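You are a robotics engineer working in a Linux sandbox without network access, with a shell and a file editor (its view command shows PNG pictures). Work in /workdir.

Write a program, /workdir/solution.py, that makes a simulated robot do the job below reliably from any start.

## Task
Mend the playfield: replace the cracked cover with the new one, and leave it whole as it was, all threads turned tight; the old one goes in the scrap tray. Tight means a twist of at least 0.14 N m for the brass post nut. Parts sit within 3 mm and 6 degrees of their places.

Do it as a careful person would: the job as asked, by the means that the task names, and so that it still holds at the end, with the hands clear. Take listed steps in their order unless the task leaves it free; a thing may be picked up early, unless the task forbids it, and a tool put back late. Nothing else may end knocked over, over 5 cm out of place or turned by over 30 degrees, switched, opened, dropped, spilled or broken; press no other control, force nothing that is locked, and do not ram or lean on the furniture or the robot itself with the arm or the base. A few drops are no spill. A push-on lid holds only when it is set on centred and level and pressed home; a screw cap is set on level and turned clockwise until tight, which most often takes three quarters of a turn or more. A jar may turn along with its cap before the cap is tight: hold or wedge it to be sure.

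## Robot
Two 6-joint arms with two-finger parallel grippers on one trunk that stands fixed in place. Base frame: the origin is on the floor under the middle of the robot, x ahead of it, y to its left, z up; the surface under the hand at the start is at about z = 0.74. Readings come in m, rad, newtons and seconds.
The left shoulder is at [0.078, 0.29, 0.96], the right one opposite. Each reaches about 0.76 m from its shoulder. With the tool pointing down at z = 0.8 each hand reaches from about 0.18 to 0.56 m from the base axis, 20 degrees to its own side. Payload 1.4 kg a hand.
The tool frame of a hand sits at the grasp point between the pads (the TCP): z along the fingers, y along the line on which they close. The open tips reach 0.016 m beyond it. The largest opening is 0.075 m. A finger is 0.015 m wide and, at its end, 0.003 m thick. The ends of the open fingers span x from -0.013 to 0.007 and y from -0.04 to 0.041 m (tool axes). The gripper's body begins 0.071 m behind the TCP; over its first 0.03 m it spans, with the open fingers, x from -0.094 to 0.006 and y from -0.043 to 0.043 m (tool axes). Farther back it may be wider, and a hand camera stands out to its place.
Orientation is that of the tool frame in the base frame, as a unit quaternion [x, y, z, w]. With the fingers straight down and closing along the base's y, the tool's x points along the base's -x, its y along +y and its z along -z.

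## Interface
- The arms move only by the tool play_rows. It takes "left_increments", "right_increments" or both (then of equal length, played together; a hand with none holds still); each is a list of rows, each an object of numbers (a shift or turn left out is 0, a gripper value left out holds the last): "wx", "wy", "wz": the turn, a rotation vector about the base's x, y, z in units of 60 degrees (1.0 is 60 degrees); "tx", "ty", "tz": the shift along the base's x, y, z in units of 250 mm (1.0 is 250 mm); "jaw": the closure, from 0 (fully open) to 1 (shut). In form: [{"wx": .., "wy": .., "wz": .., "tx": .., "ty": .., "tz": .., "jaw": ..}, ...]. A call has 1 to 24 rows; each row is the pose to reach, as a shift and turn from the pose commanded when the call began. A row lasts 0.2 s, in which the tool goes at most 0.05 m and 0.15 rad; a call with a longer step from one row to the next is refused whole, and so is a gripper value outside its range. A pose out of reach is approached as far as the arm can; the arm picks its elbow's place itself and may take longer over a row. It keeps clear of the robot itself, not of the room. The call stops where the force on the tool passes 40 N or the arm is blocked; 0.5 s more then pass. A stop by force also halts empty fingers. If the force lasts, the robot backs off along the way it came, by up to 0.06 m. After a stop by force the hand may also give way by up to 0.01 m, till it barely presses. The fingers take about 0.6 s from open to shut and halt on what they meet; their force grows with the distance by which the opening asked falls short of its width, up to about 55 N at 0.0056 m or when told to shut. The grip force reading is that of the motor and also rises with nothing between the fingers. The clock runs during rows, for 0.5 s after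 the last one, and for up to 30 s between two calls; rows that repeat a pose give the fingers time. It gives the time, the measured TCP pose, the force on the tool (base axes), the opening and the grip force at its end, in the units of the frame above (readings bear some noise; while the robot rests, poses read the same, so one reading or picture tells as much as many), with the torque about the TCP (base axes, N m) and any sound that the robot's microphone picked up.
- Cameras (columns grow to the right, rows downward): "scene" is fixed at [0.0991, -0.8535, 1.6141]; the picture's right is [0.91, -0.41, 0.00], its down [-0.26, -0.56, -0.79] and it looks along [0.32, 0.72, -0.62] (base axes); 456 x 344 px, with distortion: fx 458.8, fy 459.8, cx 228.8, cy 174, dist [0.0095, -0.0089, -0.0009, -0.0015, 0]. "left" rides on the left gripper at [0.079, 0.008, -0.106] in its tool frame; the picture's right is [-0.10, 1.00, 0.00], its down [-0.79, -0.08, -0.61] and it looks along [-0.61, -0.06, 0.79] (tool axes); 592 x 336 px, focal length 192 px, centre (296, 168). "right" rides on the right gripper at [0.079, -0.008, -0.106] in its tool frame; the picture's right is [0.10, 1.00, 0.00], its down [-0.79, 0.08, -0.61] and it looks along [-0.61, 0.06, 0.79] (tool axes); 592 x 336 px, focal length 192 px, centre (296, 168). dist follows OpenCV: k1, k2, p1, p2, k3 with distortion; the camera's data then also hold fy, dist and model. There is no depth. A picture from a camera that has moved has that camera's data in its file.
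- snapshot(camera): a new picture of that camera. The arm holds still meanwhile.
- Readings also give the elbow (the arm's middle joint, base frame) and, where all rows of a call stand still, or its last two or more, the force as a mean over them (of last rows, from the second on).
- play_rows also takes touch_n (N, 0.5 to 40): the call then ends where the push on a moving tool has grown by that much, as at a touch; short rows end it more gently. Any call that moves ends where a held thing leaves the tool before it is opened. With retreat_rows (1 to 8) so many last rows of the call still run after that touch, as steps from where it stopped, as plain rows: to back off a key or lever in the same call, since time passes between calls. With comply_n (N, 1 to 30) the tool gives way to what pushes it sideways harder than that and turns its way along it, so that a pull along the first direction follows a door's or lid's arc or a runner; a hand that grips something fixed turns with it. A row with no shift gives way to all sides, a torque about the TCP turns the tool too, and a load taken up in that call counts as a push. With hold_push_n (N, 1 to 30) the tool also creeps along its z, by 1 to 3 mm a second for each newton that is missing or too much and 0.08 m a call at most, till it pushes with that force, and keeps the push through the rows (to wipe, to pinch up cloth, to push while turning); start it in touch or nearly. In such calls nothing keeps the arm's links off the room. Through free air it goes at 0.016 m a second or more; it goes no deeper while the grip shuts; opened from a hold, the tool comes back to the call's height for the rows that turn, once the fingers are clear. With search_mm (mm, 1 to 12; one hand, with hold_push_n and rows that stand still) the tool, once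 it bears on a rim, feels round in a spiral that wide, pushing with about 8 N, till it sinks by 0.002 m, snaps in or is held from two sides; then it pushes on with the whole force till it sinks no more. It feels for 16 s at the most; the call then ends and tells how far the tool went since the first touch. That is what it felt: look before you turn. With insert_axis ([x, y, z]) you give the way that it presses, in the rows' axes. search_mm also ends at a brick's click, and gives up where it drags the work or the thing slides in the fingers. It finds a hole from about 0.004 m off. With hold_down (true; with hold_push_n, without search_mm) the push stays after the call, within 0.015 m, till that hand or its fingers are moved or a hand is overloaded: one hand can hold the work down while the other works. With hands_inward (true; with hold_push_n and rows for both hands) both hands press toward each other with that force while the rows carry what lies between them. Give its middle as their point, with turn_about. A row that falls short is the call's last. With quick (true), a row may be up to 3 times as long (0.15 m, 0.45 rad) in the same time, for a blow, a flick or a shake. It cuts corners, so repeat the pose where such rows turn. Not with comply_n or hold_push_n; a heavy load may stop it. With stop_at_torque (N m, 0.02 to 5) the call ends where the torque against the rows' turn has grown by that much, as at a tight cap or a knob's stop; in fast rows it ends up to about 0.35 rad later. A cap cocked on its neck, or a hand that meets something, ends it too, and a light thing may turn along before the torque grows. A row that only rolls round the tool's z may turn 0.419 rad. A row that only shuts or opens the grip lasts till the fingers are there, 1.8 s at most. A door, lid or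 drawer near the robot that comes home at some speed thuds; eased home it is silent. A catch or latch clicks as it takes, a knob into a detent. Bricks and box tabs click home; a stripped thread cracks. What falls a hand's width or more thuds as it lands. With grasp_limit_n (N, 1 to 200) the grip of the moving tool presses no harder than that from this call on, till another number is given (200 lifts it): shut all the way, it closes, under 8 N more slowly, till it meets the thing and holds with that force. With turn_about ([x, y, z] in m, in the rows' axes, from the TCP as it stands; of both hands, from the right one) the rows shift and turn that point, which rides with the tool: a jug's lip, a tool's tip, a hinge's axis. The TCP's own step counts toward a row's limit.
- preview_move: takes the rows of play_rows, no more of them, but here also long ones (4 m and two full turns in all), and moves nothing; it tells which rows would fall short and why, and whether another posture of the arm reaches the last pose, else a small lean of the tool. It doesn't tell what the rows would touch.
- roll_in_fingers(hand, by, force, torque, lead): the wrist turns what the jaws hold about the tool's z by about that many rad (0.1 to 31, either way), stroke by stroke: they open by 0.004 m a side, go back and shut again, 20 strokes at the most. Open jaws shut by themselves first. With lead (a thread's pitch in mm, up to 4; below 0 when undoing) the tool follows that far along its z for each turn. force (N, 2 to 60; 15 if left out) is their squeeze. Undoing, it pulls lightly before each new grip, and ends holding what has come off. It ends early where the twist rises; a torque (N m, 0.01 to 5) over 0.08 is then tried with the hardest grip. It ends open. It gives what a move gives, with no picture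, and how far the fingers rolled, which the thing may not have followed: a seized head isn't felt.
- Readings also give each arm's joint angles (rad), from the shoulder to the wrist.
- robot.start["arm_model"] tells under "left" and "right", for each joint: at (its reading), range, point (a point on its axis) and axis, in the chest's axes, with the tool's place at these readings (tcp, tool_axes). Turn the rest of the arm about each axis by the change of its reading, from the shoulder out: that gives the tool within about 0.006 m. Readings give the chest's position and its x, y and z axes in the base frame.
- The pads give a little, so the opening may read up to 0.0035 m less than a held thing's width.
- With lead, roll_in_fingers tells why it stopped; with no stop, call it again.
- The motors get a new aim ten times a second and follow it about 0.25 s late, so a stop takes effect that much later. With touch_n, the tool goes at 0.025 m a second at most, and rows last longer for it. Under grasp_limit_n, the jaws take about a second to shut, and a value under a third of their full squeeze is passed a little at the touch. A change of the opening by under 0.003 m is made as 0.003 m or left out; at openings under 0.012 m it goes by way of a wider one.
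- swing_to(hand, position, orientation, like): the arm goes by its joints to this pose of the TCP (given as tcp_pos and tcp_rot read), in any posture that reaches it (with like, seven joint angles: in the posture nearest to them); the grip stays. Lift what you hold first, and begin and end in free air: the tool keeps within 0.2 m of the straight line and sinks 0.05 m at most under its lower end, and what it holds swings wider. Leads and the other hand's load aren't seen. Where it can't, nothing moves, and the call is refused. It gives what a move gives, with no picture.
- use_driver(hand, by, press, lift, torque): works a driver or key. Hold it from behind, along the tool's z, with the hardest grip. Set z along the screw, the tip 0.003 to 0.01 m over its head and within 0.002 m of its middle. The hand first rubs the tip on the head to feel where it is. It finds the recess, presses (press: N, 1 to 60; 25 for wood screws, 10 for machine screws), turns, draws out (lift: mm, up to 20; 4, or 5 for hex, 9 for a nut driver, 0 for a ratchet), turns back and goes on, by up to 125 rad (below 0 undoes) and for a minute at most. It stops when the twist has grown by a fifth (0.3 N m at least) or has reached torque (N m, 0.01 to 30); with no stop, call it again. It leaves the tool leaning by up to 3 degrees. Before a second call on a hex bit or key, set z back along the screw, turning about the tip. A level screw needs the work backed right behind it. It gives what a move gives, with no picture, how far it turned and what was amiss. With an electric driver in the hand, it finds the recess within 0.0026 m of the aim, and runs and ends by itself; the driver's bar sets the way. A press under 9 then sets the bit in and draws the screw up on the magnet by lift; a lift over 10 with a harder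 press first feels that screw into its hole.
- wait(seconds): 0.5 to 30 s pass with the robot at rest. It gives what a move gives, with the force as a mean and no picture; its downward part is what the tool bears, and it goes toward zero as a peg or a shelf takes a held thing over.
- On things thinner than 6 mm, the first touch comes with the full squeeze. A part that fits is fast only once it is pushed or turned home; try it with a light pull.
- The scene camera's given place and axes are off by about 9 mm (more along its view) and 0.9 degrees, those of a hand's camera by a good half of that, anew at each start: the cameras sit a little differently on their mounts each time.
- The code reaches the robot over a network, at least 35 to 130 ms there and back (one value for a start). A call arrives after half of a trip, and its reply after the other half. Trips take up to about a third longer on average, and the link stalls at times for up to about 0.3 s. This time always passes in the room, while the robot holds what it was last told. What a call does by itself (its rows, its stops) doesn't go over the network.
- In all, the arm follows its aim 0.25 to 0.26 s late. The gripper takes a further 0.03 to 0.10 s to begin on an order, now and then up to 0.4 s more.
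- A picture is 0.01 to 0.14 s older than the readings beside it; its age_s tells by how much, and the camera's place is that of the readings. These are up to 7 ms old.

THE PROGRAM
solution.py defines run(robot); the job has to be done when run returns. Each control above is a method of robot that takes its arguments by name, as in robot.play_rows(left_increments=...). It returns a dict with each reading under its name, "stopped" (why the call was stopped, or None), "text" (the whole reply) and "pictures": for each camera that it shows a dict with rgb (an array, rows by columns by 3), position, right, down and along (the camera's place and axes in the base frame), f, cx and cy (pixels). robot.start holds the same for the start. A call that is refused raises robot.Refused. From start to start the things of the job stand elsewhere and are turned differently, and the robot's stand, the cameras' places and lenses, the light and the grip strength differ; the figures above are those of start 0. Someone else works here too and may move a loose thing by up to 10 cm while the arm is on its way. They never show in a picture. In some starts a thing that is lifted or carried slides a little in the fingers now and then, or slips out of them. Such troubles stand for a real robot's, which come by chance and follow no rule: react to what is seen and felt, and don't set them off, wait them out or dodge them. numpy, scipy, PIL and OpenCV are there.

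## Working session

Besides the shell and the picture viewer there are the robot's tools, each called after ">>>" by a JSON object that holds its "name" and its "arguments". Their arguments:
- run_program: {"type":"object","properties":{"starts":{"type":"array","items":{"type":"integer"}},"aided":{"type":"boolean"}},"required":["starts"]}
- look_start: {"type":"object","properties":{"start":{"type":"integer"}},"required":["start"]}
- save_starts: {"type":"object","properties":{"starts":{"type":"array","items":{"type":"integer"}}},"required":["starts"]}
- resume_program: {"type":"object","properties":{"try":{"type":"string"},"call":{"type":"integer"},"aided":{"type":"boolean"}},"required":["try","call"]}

Start 0 reads:
time: 0.0
left_tcp_pos: [0.302, 0.1418, 0.983]
left_tcp_rot: [0.003, 1.0, -0.003, 0.0]
left_wrist_force: [0.8, -0.1, 0.2]
left_torque: [0.03, 0.05, 0.0]
left_width: 0.075
left_grip_force: 0.0
left_joint angles: [0.503, 0.208, 0.0, 1.583, 1.349, 1.566, 0.499]
left_elbow: [0.1251, 0.2641, 1.218]
right_tcp_pos: [0.2653, -0.0694, 0.9833]
right_tcp_rot: [-0.003, 1.0, 0.001, 0.003]
right_wrist_force: [1.0, 0.7, -0.1]
right_torque: [-0.02, 0.0, -0.02]
right_width: 0.075
right_grip_force: 0.0
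right_joint angles: [0.747, 0.255, 0.0, 1.524, 1.358, 1.573, 0.744]
right_elbow: [0.123, -0.2411, 1.2149]
chest position: [0.0, 0.0001, 0.9599]
chest axes: [[1.0, 0.0, 0.0], [0.0, 1.0, 0.0], [0.0, 0.0, 1.0]]
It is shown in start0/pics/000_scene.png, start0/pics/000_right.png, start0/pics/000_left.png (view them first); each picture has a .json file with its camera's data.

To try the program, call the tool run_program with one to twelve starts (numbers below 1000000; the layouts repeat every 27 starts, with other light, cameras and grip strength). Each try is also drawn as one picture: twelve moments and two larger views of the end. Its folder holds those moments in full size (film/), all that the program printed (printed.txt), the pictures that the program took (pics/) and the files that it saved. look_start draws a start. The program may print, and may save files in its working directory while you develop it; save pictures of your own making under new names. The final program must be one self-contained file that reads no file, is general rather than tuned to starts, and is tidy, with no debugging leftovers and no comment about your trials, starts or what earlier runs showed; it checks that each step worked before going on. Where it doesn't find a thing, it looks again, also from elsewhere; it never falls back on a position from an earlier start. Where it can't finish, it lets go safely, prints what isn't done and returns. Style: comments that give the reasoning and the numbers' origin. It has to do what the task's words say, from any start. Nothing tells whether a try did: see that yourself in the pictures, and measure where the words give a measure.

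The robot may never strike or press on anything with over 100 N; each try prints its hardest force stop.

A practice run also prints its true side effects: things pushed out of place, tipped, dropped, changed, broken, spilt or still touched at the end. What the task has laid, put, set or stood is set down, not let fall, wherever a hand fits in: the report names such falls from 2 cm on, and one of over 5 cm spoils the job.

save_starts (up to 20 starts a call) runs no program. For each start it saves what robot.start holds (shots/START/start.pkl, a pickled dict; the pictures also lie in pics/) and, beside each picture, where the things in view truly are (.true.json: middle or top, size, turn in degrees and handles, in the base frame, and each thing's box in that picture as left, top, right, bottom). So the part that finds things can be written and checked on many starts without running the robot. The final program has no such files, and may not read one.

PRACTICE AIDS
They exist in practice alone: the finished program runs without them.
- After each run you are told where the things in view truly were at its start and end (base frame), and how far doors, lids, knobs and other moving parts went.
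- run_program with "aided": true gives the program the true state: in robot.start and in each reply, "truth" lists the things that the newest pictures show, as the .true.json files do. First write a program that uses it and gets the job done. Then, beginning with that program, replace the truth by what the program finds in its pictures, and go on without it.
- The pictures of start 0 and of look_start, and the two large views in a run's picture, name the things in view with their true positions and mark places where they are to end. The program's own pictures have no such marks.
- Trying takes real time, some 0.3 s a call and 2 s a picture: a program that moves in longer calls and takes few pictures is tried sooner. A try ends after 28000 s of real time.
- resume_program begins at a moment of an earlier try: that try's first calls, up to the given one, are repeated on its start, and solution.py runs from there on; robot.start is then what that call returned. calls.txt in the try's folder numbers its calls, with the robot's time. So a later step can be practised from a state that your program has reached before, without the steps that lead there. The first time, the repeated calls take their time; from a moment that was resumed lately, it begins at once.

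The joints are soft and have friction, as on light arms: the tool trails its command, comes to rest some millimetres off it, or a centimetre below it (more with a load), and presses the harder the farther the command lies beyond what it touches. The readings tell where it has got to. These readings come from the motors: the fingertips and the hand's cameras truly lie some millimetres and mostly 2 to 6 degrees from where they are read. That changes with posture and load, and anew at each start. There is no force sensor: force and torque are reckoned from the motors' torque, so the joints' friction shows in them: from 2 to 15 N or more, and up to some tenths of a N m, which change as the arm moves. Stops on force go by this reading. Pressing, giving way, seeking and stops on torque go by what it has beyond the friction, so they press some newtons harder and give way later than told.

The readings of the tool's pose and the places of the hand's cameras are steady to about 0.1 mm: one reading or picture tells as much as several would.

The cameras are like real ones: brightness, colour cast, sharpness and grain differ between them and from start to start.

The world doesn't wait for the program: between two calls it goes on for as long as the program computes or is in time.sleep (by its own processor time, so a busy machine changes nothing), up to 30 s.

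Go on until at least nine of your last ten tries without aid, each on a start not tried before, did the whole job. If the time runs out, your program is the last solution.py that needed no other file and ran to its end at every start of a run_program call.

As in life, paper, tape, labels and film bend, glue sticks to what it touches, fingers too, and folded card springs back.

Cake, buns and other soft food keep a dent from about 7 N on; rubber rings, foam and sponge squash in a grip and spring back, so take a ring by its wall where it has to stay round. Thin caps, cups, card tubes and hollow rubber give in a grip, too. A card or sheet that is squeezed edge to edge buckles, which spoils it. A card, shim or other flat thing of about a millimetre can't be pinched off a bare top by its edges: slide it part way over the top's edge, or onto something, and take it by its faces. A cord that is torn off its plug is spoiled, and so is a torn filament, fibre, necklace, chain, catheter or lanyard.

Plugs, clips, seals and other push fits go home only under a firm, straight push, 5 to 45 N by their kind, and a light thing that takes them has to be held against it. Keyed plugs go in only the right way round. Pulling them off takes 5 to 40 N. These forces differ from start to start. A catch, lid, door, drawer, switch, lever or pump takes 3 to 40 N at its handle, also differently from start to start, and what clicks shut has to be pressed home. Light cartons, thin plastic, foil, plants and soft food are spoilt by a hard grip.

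```bash
cd /workdir; ls -laR . | head -50; cat start0/pics/*.json; nproc; free -g; python3 --version
```

```text
.:
total 16
drwxr-xr-x  4 agent agent 4096 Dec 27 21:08 .
drwxr-xr-x 22 root  root  4096 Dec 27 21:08 ..
drwxr-xr-x  2 agent agent 4096 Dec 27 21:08 pics
drwxr-xr-x  3 agent agent 4096 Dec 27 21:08 start0

./pics:
total 8
drwxr-xr-x 2 agent agent 4096 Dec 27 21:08 .
drwxr-xr-x 4 agent agent 4096 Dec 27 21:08 ..

./start0:
total 12
drwxr-xr-x 3 agent agent 4096 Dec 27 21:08 .
drwxr-xr-x 4 agent agent 4096 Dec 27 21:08 ..
drwxr-xr-x 2 agent agent 4096 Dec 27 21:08 pics

./start0/pics:
total 820
drwxr-xr-x 2 agent agent   4096 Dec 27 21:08 .
drwxr-xr-x 3 agent agent   4096 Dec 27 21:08 ..
-rw-r--r-- 1 agent agent    199 Jan  1  1970 000_left.json
-rw-r--r-- 1 agent agent 263020 Jan  1  1970 000_left.png
-rw-r--r-- 1 agent agent    198 Jan  1  1970 000_right.json
-rw-r--r-- 1 agent agent 304737 Jan  1  1970 000_right.png
-rw-r--r-- 1 agent agent    278 Jan  1  1970 000_scene.json
-rw-r--r-- 1 agent agent 241828 Jan  1  1970 000_scene.png
{"position": [0.2231, 0.1505, 1.0892], "right": [0.1012, 0.9949, -0.007], "down": [0.7875, -0.0758, 0.6116], "along": [0.6079, -0.0674, -0.7911], "f": 192.2, "cx": 296.0, "cy": 168.0, "age_s": 0.092}{"position": [0.1848, -0.0789, 1.0894], "right": [-0.1035, 0.9946, 0.0004], "down": [0.7842, 0.0814, 0.6151], "along": [0.6117, 0.064, -0.7885], "f": 192.2, "cx": 296.0, "cy": 168.0, "age_s": 0.064}{"position": [0.0991, -0.8535, 1.6141], "right": [0.9111, -0.4121, 0.0], "down": [-0.2553, -0.5644, -0.785], "along": [0.3235, 0.7153, -0.6195], "f": 458.8, "cx": 228.8, "cy": 174.0, "fy": 459.8, "dist": [0.0095, -0.0089, -0.0009, -0.0015, 0], "model": "radial", "age_s": 0.096}2
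               total        used        free      shared  buff/cache   available
Mem:               3           0           3           0           0           3
Swap:              0           0           0
Python 3.13.15
```

View /workdir/start0/pics/000_scene.png

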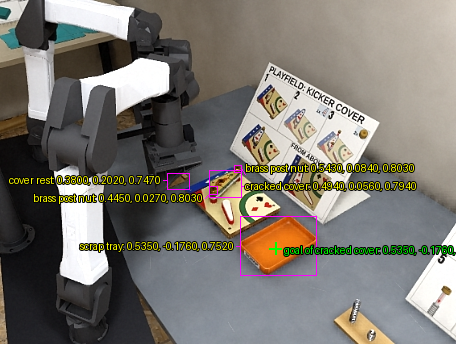

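View /workdir/start0/pics/000_right.png

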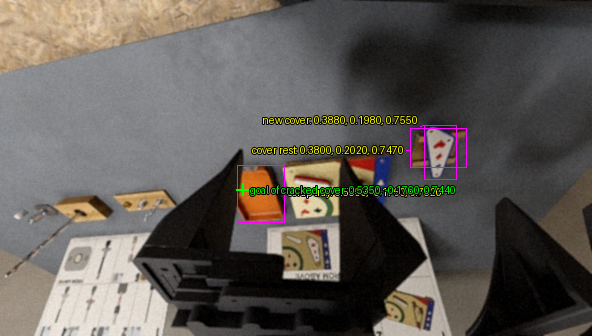

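View /workdir/start0/pics/000_left.png

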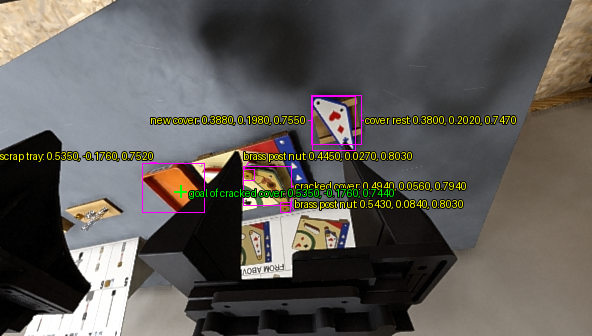

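>>> {"name": "save_starts", "arguments": {"starts": [0,1,2,3,4,5,6,7,8,9,10,11,12,13,14,15,16,17,18,19]}}

```text
shots/0: start.pkl, pics/000_scene.true.json, pics/000_right.true.json, pics/000_left.true.json
shots/1: start.pkl, pics/000_scene.true.json, pics/000_right.true.json, pics/000_left.true.json
shots/2: start.pkl, pics/000_scene.true.json, pics/000_right.true.json, pics/000_left.true.json
shots/3: start.pkl, pics/000_scene.true.json, pics/000_right.true.json, pics/000_left.true.json
shots/4: start.pkl, pics/000_scene.true.json, pics/000_right.true.json, pics/000_left.true.json
shots/5: start.pkl, pics/000_scene.true.json, pics/000_right.true.json, pics/000_left.true.json
shots/6: start.pkl, pics/000_scene.true.json, pics/000_right.true.json, pics/000_left.true.json
shots/7: start.pkl, pics/000_scene.true.json, pics/000_right.true.json, pics/000_left.true.json
shots/8: start.pkl, pics/000_scene.true.json, pics/000_right.true.json, pics/000_left.true.json
shots/9: start.pkl, pics/000_scene.true.json, pics/000_right.true.json, pics/000_left.true.json
shots/10: start.pkl, pics/000_scene.true.json, pics/000_right.true.json, pics/000_left.true.json
shots/11: start.pkl, pics/000_scene.true.json, pics/000_right.true.json, pics/000_left.true.json
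shots/12: start.pkl, pics/000_scene.true.json, pics/000_right.true.json, pics/000_left.true.json
shots/13: start.pkl, pics/000_scene.true.json, pics/000_right.true.json, pics/000_left.true.json
shots/14: start.pkl, pics/000_scene.true.json, pics/000_right.true.json, pics/000_left.true.json
shots/15: start.pkl, pics/000_scene.true.json, pics/000_right.true.json, pics/000_left.true.json
shots/16: start.pkl, pics/000_scene.true.json, pics/000_right.true.json, pics/000_left.true.json
shots/17: start.pkl, pics/000_scene.true.json, pics/000_right.true.json, pics/000_left.true.json
shots/18: start.pkl, pics/000_scene.true.json, pics/000_right.true.json, pics/000_left.true.json
shots/19: start.pkl, pics/000_scene.true.json, pics/000_right.true.json, pics/000_left.true.json
```

>>> {"name": "look_start", "arguments": {"start": 1}}

```text
time: 0.0
left_tcp_pos: [0.3202, 0.233, 0.9831]
left_tcp_rot: [0.002, 1.0, 0.002, 0.003]
left_wrist_force: [-0.6, 0.3, 0.7]
left_torque: [0.0, -0.01, 0.03]
left_width: 0.075
left_grip_force: 0.0
left_joint angles: [0.22, 0.145, 0.0, 1.656, 1.335, 1.576, 0.216]
left_elbow: [0.1168, 0.287, 1.221]
right_tcp_pos: [0.2659, -0.0674, 1.0158]
right_tcp_rot: [-0.003, 1.0, 0.0, 0.003]
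right_wrist_force: [0.2, -0.4, 0.8]
right_torque: [-0.01, -0.07, 0.0]
right_width: 0.075
right_grip_force: 0.0
right_joint angles: [0.752, 0.278, 0.0, 1.365, 1.497, 1.574, 0.747]
right_elbow: [0.1271, -0.2369, 1.214]
chest position: [-0.0001, -0.0001, 0.9599]
chest axes: [[1.0, 0.0, 0.0], [0.0, 1.0, 0.0], [0.0, 0.0, 1.0]]
pictures: runs/002_start1/pics/000_scene.png, runs/002_start1/pics/000_right.png, runs/002_start1/pics/000_left.png
```

```bash
cd /workdir; ls shots/0 shots/0/pics; cat shots/0/pics/*.true.json; python3 -c "
import pickle
d=pickle.load(open('shots/0/start.pkl','rb'))
for k,v in d.items():
    if k=='pictures':
        for c,p in v.items(): print(c,{a:(b if a!='rgb' else b.shape) for a,b in p.items()})
    else: print(k,v)
"
```

```text
shots/0:
pics
start.pkl

shots/0/pics:
000_left.json
000_left.png
000_left.true.json
000_right.json
000_right.png
000_right.true.json
000_scene.json
000_scene.png
000_scene.true.json
{"time_s": 0.0, "things": [{"name": "new cover", "centre": [0.388, 0.198, 0.755], "size": [0.059, 0.131, 0.003], "yaw": -79.0, "tilt": 0, "foot_top_z": [0.754, 0.757], "box": [312, 96, 355, 150]}, {"name": "brass post nut", "centre": [0.543, 0.084, 0.803], "size": [0.02, 0.02, 0.014], "yaw": -78.0, "tilt": 0, "foot_top_z": [0.796, 0.81], "box": [280, 202, 290, 212]}, {"name": "brass post nut", "centre": [0.445, 0.027, 0.803], "size": [0.02, 0.02, 0.014], "yaw": -78.0, "tilt": 0, "foot_top_z": [0.796, 0.81], "box": [243, 169, 254, 180]}, {"name": "cracked cover", "centre": [0.494, 0.056, 0.794], "size": [0.059, 0.131, 0.003], "yaw": -78.0, "tilt": 0, "foot_top_z": [0.793, 0.796], "box": [243, 166, 291, 205]}, {"name": "scrap", "top": [0.535, -0.176, 0.744], "size": [0.104, 0.164], "yaw": -78.0}, {"name": "cover rest", "centre": [0.38, 0.202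, 0.747], "size": [0.08, 0.072, 0.014], "yaw": -79.0, "tilt": 0, "foot_top_z": [0.74, 0.754], "box": [311, 95, 361, 144]}, {"name": "scrap tray", "centre": [0.535, -0.176, 0.752], "size": [0.11, 0.17, 0.025], "yaw": -78.0, "tilt": 0, "foot_top_z": [0.74, 0.765], "box": [142, 163, 204, 212]}]}{"time_s": 0.0, "things": [{"name": "new cover", "centre": [0.388, 0.198, 0.755], "size": [0.059, 0.131, 0.003], "yaw": -79.0, "tilt": 0, "foot_top_z": [0.754, 0.757], "box": [424, 125, 456, 179]}, {"name": "brass post nut", "centre": [0.543, 0.084, 0.803], "size": [0.02, 0.02, 0.014], "yaw": -78.0, "tilt": 0, "foot_top_z": [0.796, 0.81]}, {"name": "brass post nut", "centre": [0.445, 0.027, 0.803], "size": [0.02, 0.02, 0.014], "yaw": -78.0, "tilt": 0, "foot_top_z": [0.796, 0.81]}, {"name": "cracked cover", "centre": [0.494, 0.056, 0.794], "size": [0.059, 0.131, 0.003], "yaw": -78.0, "tilt": 0, "foot_top_z": [0.793, 0.796]}, {"name": "scrap", "top": [0.535, -0.176, 0.744], "size": [0.104, 0.164], "yaw": -78.0}, {"name": "cover rest", "centre": [0.38, 0.202, 0.747], "size": [0.08, 0.072, 0.014], "yaw": -79.0, "tilt": 0, "foot_top_z": [0.74, 0.754], "box": [410, 128, 466, 167]}, {"name": "scrap tray", "centre": [0.535, -0.176, 0.752], "size": [0.11, 0.17, 0.025], "yaw": -78.0, "tilt": 0, "foot_top_z": [0.74, 0.765], "box": [237, 165, 284, 222]}]}{"time_s": 0.0, "things": [{"name": "new cover", "centre": [0.388, 0.198, 0.755], "size": [0.059, 0.131, 0.003], "yaw": -79.0, "tilt": 0, "foot_top_z": [0.754, 0.757]}, {"name": "brass post nut", "centre": [0.543, 0.084, 0.803], "size": [0.02, 0.02, 0.014], "yaw": -78.0, "tilt": 0, "foot_top_z": [0.796, 0.81], "box": [234, 165, 241, 172]}, {"name": "brass post nut", "centre": [0.445, 0.027, 0.803], "size": [0.02, 0.02, 0.014], "yaw": -78.0, "tilt":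 0, "foot_top_z": [0.796, 0.81], "box": [209, 186, 217, 194]}, {"name": "cracked cover", "centre": [0.494, 0.056, 0.794], "size": [0.059, 0.131, 0.003], "yaw": -78.0, "tilt": 0, "foot_top_z": [0.793, 0.796], "box": [209, 170, 241, 197]}, {"name": "scrap", "top": [0.535, -0.176, 0.744], "size": [0.104, 0.164], "yaw": -78.0}, {"name": "cover rest", "centre": [0.38, 0.202, 0.747], "size": [0.08, 0.072, 0.014], "yaw": -79.0, "tilt": 0, "foot_top_z": [0.74, 0.754], "box": [167, 173, 189, 189]}, {"name": "scrap tray", "centre": [0.535, -0.176, 0.752], "size": [0.11, 0.17, 0.025], "yaw": -78.0, "tilt": 0, "foot_top_z": [0.74, 0.765], "box": [240, 216, 316, 275]}]}stopped None
text time: 0.0
left_tcp_pos: [0.302, 0.1418, 0.983]
left_tcp_rot: [0.003, 1.0, -0.003, 0.0]
left_wrist_force: [0.8, -0.1, 0.2]
left_torque: [0.03, 0.05, 0.0]
left_width: 0.075
left_grip_force: 0.0
left_joint angles: [0.503, 0.208, 0.0, 1.583, 1.349, 1.566, 0.499]
left_elbow: [0.1251, 0.2641, 1.218]
right_tcp_pos: [0.2653, -0.0694, 0.9833]
right_tcp_rot: [-0.003, 1.0, 0.001, 0.003]
right_wrist_force: [1.0, 0.7, -0.1]
right_torque: [-0.02, 0.0, -0.02]
right_width: 0.075
right_grip_force: 0.0
right_joint angles: [0.747, 0.255, 0.0, 1.524, 1.358, 1.573, 0.744]
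right_elbow: [0.123, -0.2411, 1.2149]
chest position: [0.0, 0.0001, 0.9599]
chest axes: [[1.0, 0.0, 0.0], [0.0, 1.0, 0.0], [0.0, 0.0, 1.0]]
time 0.0
left_tcp_pos [0.302, 0.1418, 0.983]
left_tcp_rot [0.003, 1.0, -0.003, 0.0]
left_wrist_force [0.8, -0.1, 0.2]
left_torque [0.03, 0.05, 0.0]
left_width 0.075
left_grip_force 0.0
left_joint angles [0.503, 0.208, 0.0, 1.583, 1.349, 1.566, 0.499]
left_elbow [0.1251, 0.2641, 1.218]
right_tcp_pos [0.2653, -0.0694, 0.9833]
right_tcp_rot [-0.003, 1.0, 0.001, 0.003]
right_wrist_force [1.0, 0.7, -0.1]
right_torque [-0.02, 0.0, -0.02]
right_width 0.075
right_grip_force 0.0
right_joint angles [0.747, 0.255, 0.0, 1.524, 1.358, 1.573, 0.744]
right_elbow [0.123, -0.2411, 1.2149]
chest position [0.0, 0.0001, 0.9599]
chest axes [[1.0, 0.0, 0.0], [0.0, 1.0, 0.0], [0.0, 0.0, 1.0]]
scene {'position': array([ 0.0991, -0.8535,  1.6141]), 'right': array([ 0.9111, -0.4121,  0.    ]), 'down': array([-0.2553, -0.5644, -0.785 ]), 'along': array([ 0.3235,  0.7153, -0.6195]), 'f': 458.8, 'cx': 228.8, 'cy': 174.0, 'fy': 459.8, 'dist': array([ 0.0095, -0.0089, -0.0009, -0.0015,  0.    ]), 'model': 'radial', 'age_s': 0.096, 'rgb': (344, 456, 3)}
right {'position': array([ 0.1848, -0.0789,  1.0894]), 'right': array([-1.035e-01,  9.946e-01,  4.000e-04]), 'down': array([0.7842, 0.0814, 0.6151]), 'along': array([ 0.6117,  0.064 , -0.7885]), 'f': 192.2, 'cx': 296.0, 'cy': 168.0, 'age_s': 0.064, 'rgb': (336, 592, 3)}
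left {'position': array([0.2231, 0.1505, 1.0892]), 'right': array([ 0.1012,  0.9949, -0.007 ]), 'down': array([ 0.7875, -0.0758,  0.6116]), 'along': array([ 0.6079, -0.0674, -0.7911]), 'f': 192.2, 'cx': 296.0, 'cy': 168.0, 'age_s': 0.092, 'rgb': (336, 592, 3)}
arm_model {'left': {'at': [0.503, 0.20735, 0.00017, 1.58301, 1.34914, 1.56591, 0.49864], 'range': [[-2.58309, 3.01942], [-1.53589, 2.05949], [0.0, 0.0], [0.03491, 3.05433], [-1.53589, 1.53589], [0.03491, 3.10669], [-2.05949, 2.05949]], 'point': [[0.06, 0.3, -0.0409], [0.0775, 0.2903, 0.0], [0.0775, 0.2903, 0.0], [0.1251, 0.2641, 0.2583], [0.3461, 0.1425, 0.2635], [0.3808, 0.1234, 0.1896], [0.3462, 0.1423, 0.1542]], 'axis': [[0.0, 0.0, -1.0], [0.4821, 0.8761, 0.0], [0.0, 0.0, 0.0], [0.4821, 0.8761, 0.0], [0.4821, 0.8761, 0.0], [0.8761, -0.4821, 0.0021], [0.0005, 0.0054, 1.0]], 'slides': [False, False, False, False, False, False, False], 'tcp': [0.3021, 0.1418, 0.0233], 'tool_axes': [[-1.0, 0.0044, 0.0005], [0.0044, 1.0, -0.0054], [-0.0005, -0.0054, -1.0]]}, 'right': {'at': [0.7477, 0.25464, 0.0, 1.52332, 1.35874, 1.57237, 0.74281], 'range': [[-2.58309, 3.01942], [-1.53589, 2.05949], [0.0, 0.0], [0.03491, 3.05433], [-1.53589, 1.53589], [0.03491, 3.10669], [-2.05949, 2.05949]], 'point': [[0.06, -0.3, -0.0409], [0.0746, -0.2864, 0.0], [0.0746, -0.2864, 0.0], [0.1234, -0.2412, 0.2555], [0.3083, -0.0697, 0.2638], [0.3375, -0.0426, 0.19], [0.3087, -0.0694, 0.1545]], 'axis': [[0.0, 0.0, 1.0], [-0.68, 0.7332, 0.0], [0.0, 0.0, 0.0], [-0.68, 0.7332, 0.0], [-0.68, 0.7332, 0.0], [-0.7332, -0.68, -0.0049], [0.0047, 0.0022, -1.0]], 'slides': [False, False, False, False, False, False, False], 'tcp': [0.2653, -0.0694, 0.0233], 'tool_axes': [[-1.0, -0.0049, -0.0047], [-0.0049, 1.0, 0.0021], [0.0047, 0.0022, -1.0]]}}
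```

```bash
cd /workdir; mkdir -p v; python3 -c "
import cv2
for c in ['scene','left','right']:
    im=cv2.imread(f'shots/0/pics/000_{c}.png')
    cv2.imwrite(f'v/s0_{c}.png',cv2.resize(im,None,fx=3,fy=3,interpolation=cv2.INTER_CUBIC))
"
```

```text
(no output)
```

View /workdir/v/s0_scene.png

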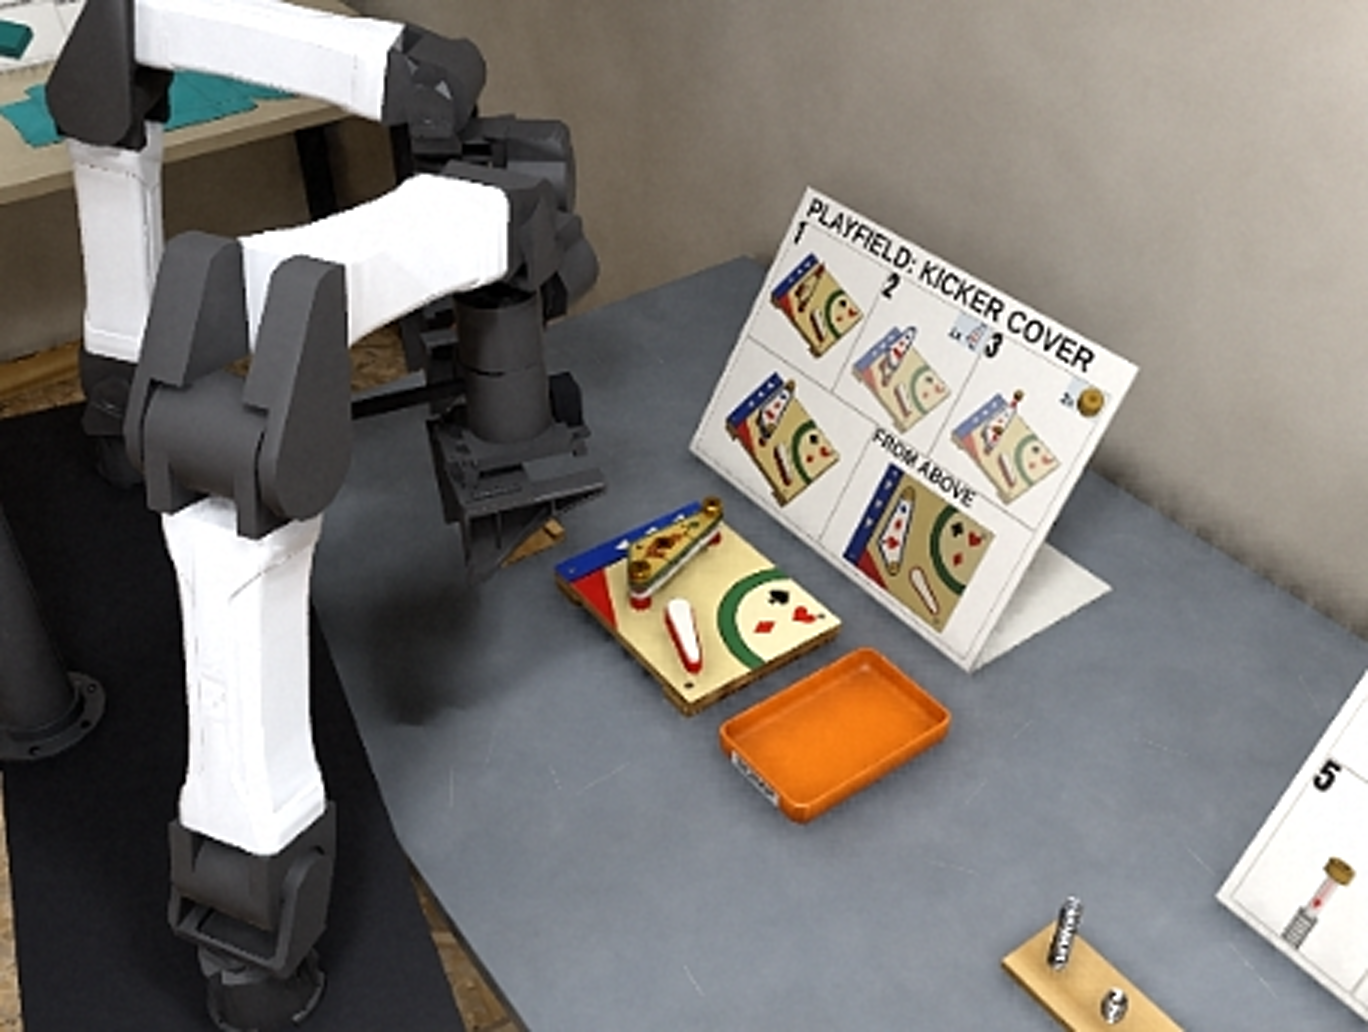

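View /workdir/v/s0_left.png

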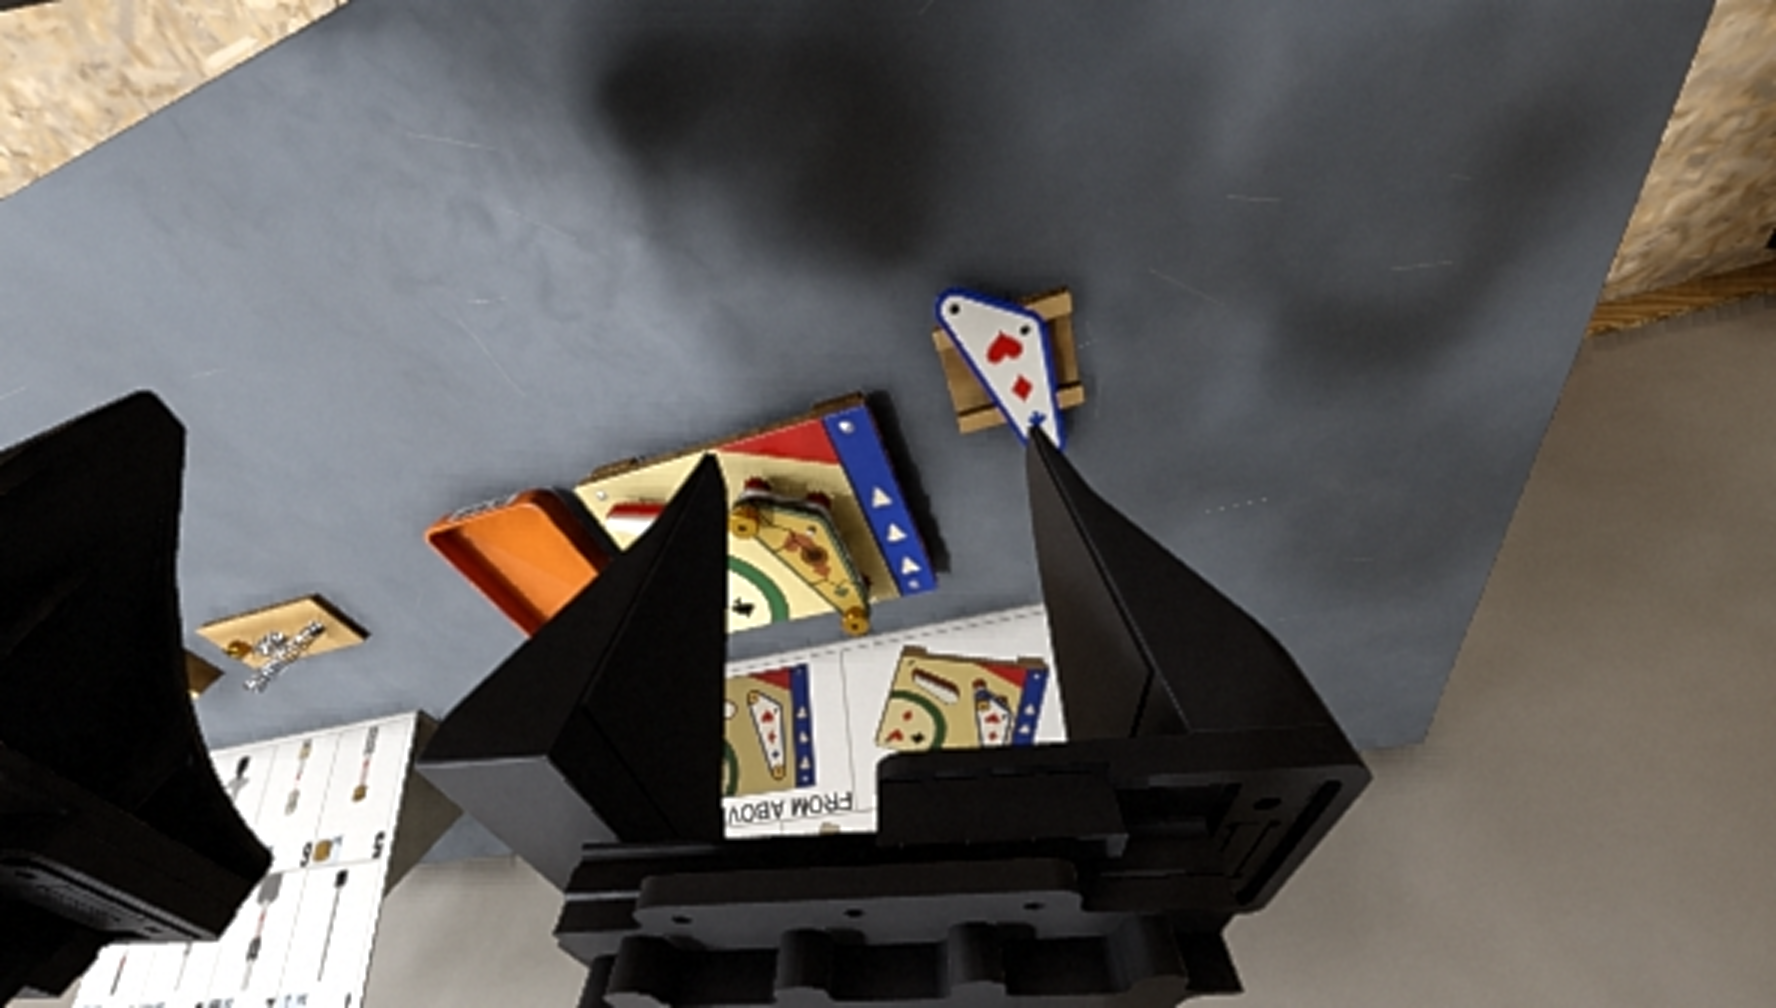

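View /workdir/v/s0_right.png

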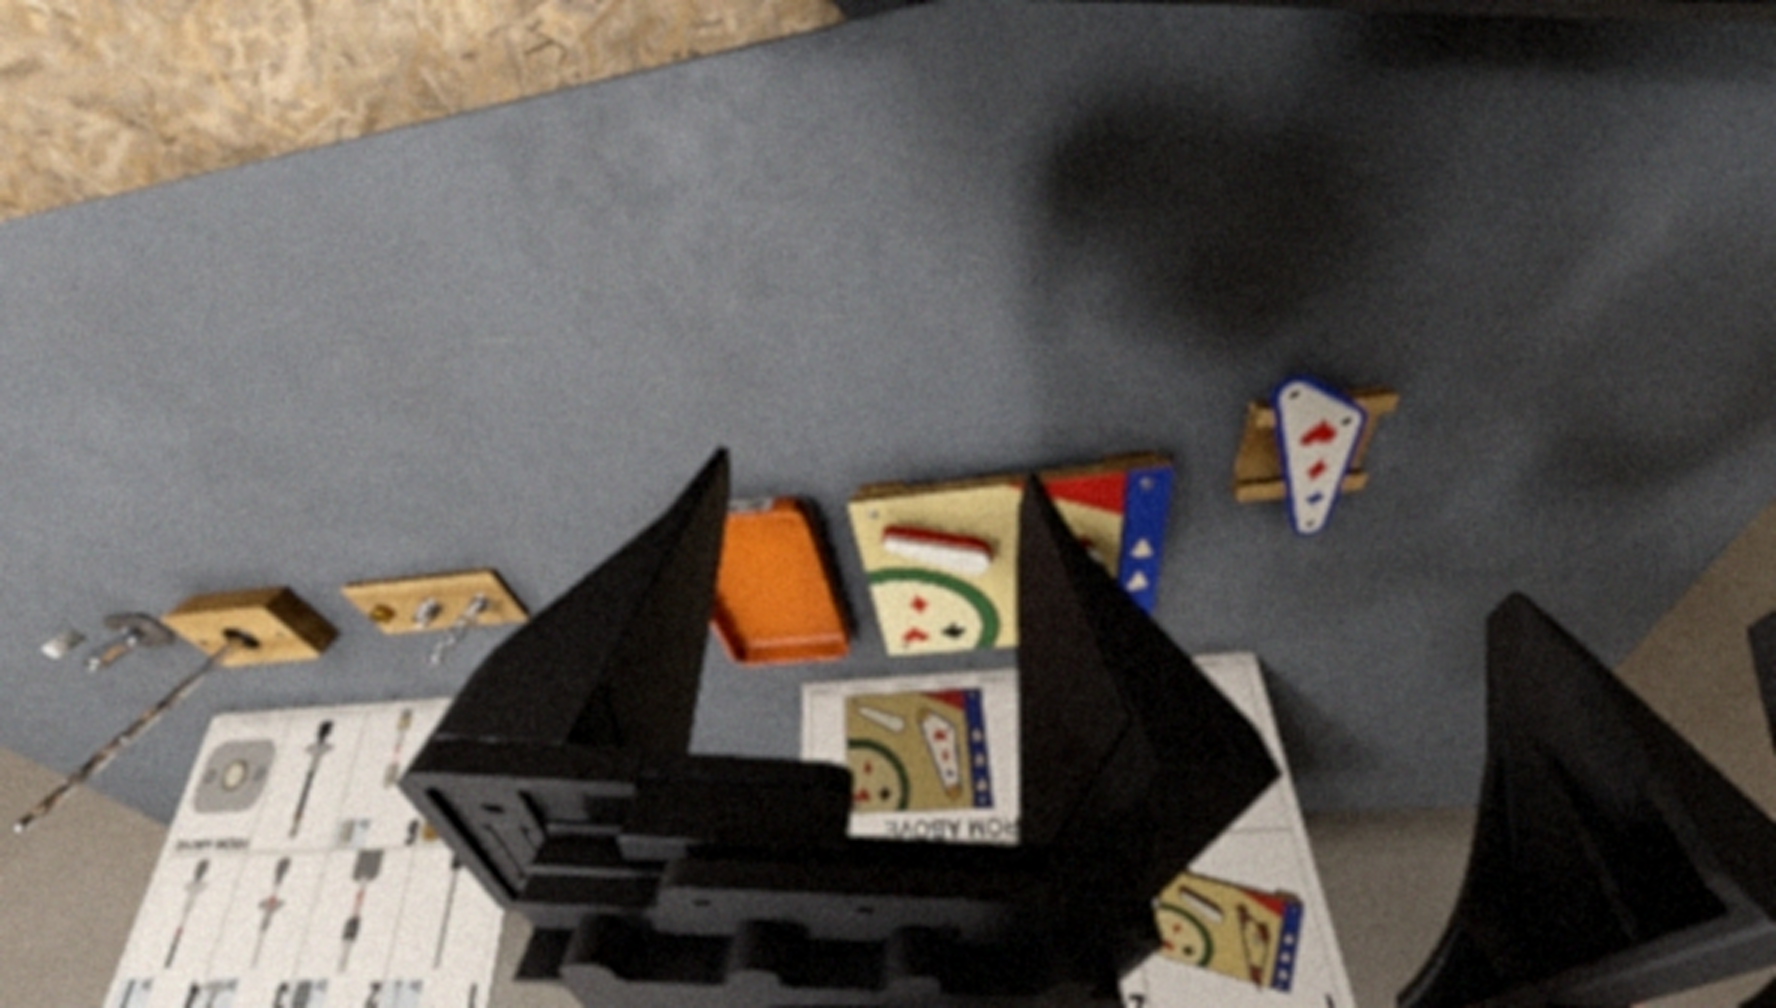

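>>> {"name": "save_starts", "arguments": {"starts": [20,21,22,23,24,25,26,27,28,29,30,31,32,33,34,35,36,37,38,39]}}

```text
shots/20: start.pkl, pics/000_scene.true.json, pics/000_right.true.json, pics/000_left.true.json
shots/21: start.pkl, pics/000_scene.true.json, pics/000_right.true.json, pics/000_left.true.json
shots/22: start.pkl, pics/000_scene.true.json, pics/000_right.true.json, pics/000_left.true.json
shots/23: start.pkl, pics/000_scene.true.json, pics/000_right.true.json, pics/000_left.true.json
shots/24: start.pkl, pics/000_scene.true.json, pics/000_right.true.json, pics/000_left.true.json
shots/25: start.pkl, pics/000_scene.true.json, pics/000_right.true.json, pics/000_left.true.json
shots/26: start.pkl, pics/000_scene.true.json, pics/000_right.true.json, pics/000_left.true.json
shots/27: start.pkl, pics/000_scene.true.json, pics/000_right.true.json, pics/000_left.true.json
shots/28: start.pkl, pics/000_scene.true.json, pics/000_right.true.json, pics/000_left.true.json
shots/29: start.pkl, pics/000_scene.true.json, pics/000_right.true.json, pics/000_left.true.json
shots/30: start.pkl, pics/000_scene.true.json, pics/000_right.true.json, pics/000_left.true.json
shots/31: start.pkl, pics/000_scene.true.json, pics/000_right.true.json, pics/000_left.true.json
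shots/32: start.pkl, pics/000_scene.true.json, pics/000_right.true.json, pics/000_left.true.json
shots/33: start.pkl, pics/000_scene.true.json, pics/000_right.true.json, pics/000_left.true.json
shots/34: start.pkl, pics/000_scene.true.json, pics/000_right.true.json, pics/000_left.true.json
shots/35: start.pkl, pics/000_scene.true.json, pics/000_right.true.json, pics/000_left.true.json
shots/36: start.pkl, pics/000_scene.true.json, pics/000_right.true.json, pics/000_left.true.json
shots/37: start.pkl, pics/000_scene.true.json, pics/000_right.true.json, pics/000_left.true.json
shots/38: start.pkl, pics/000_scene.true.json, pics/000_right.true.json, pics/000_left.true.json
shots/39: start.pkl, pics/000_scene.true.json, pics/000_right.true.json, pics/000_left.true.json
```

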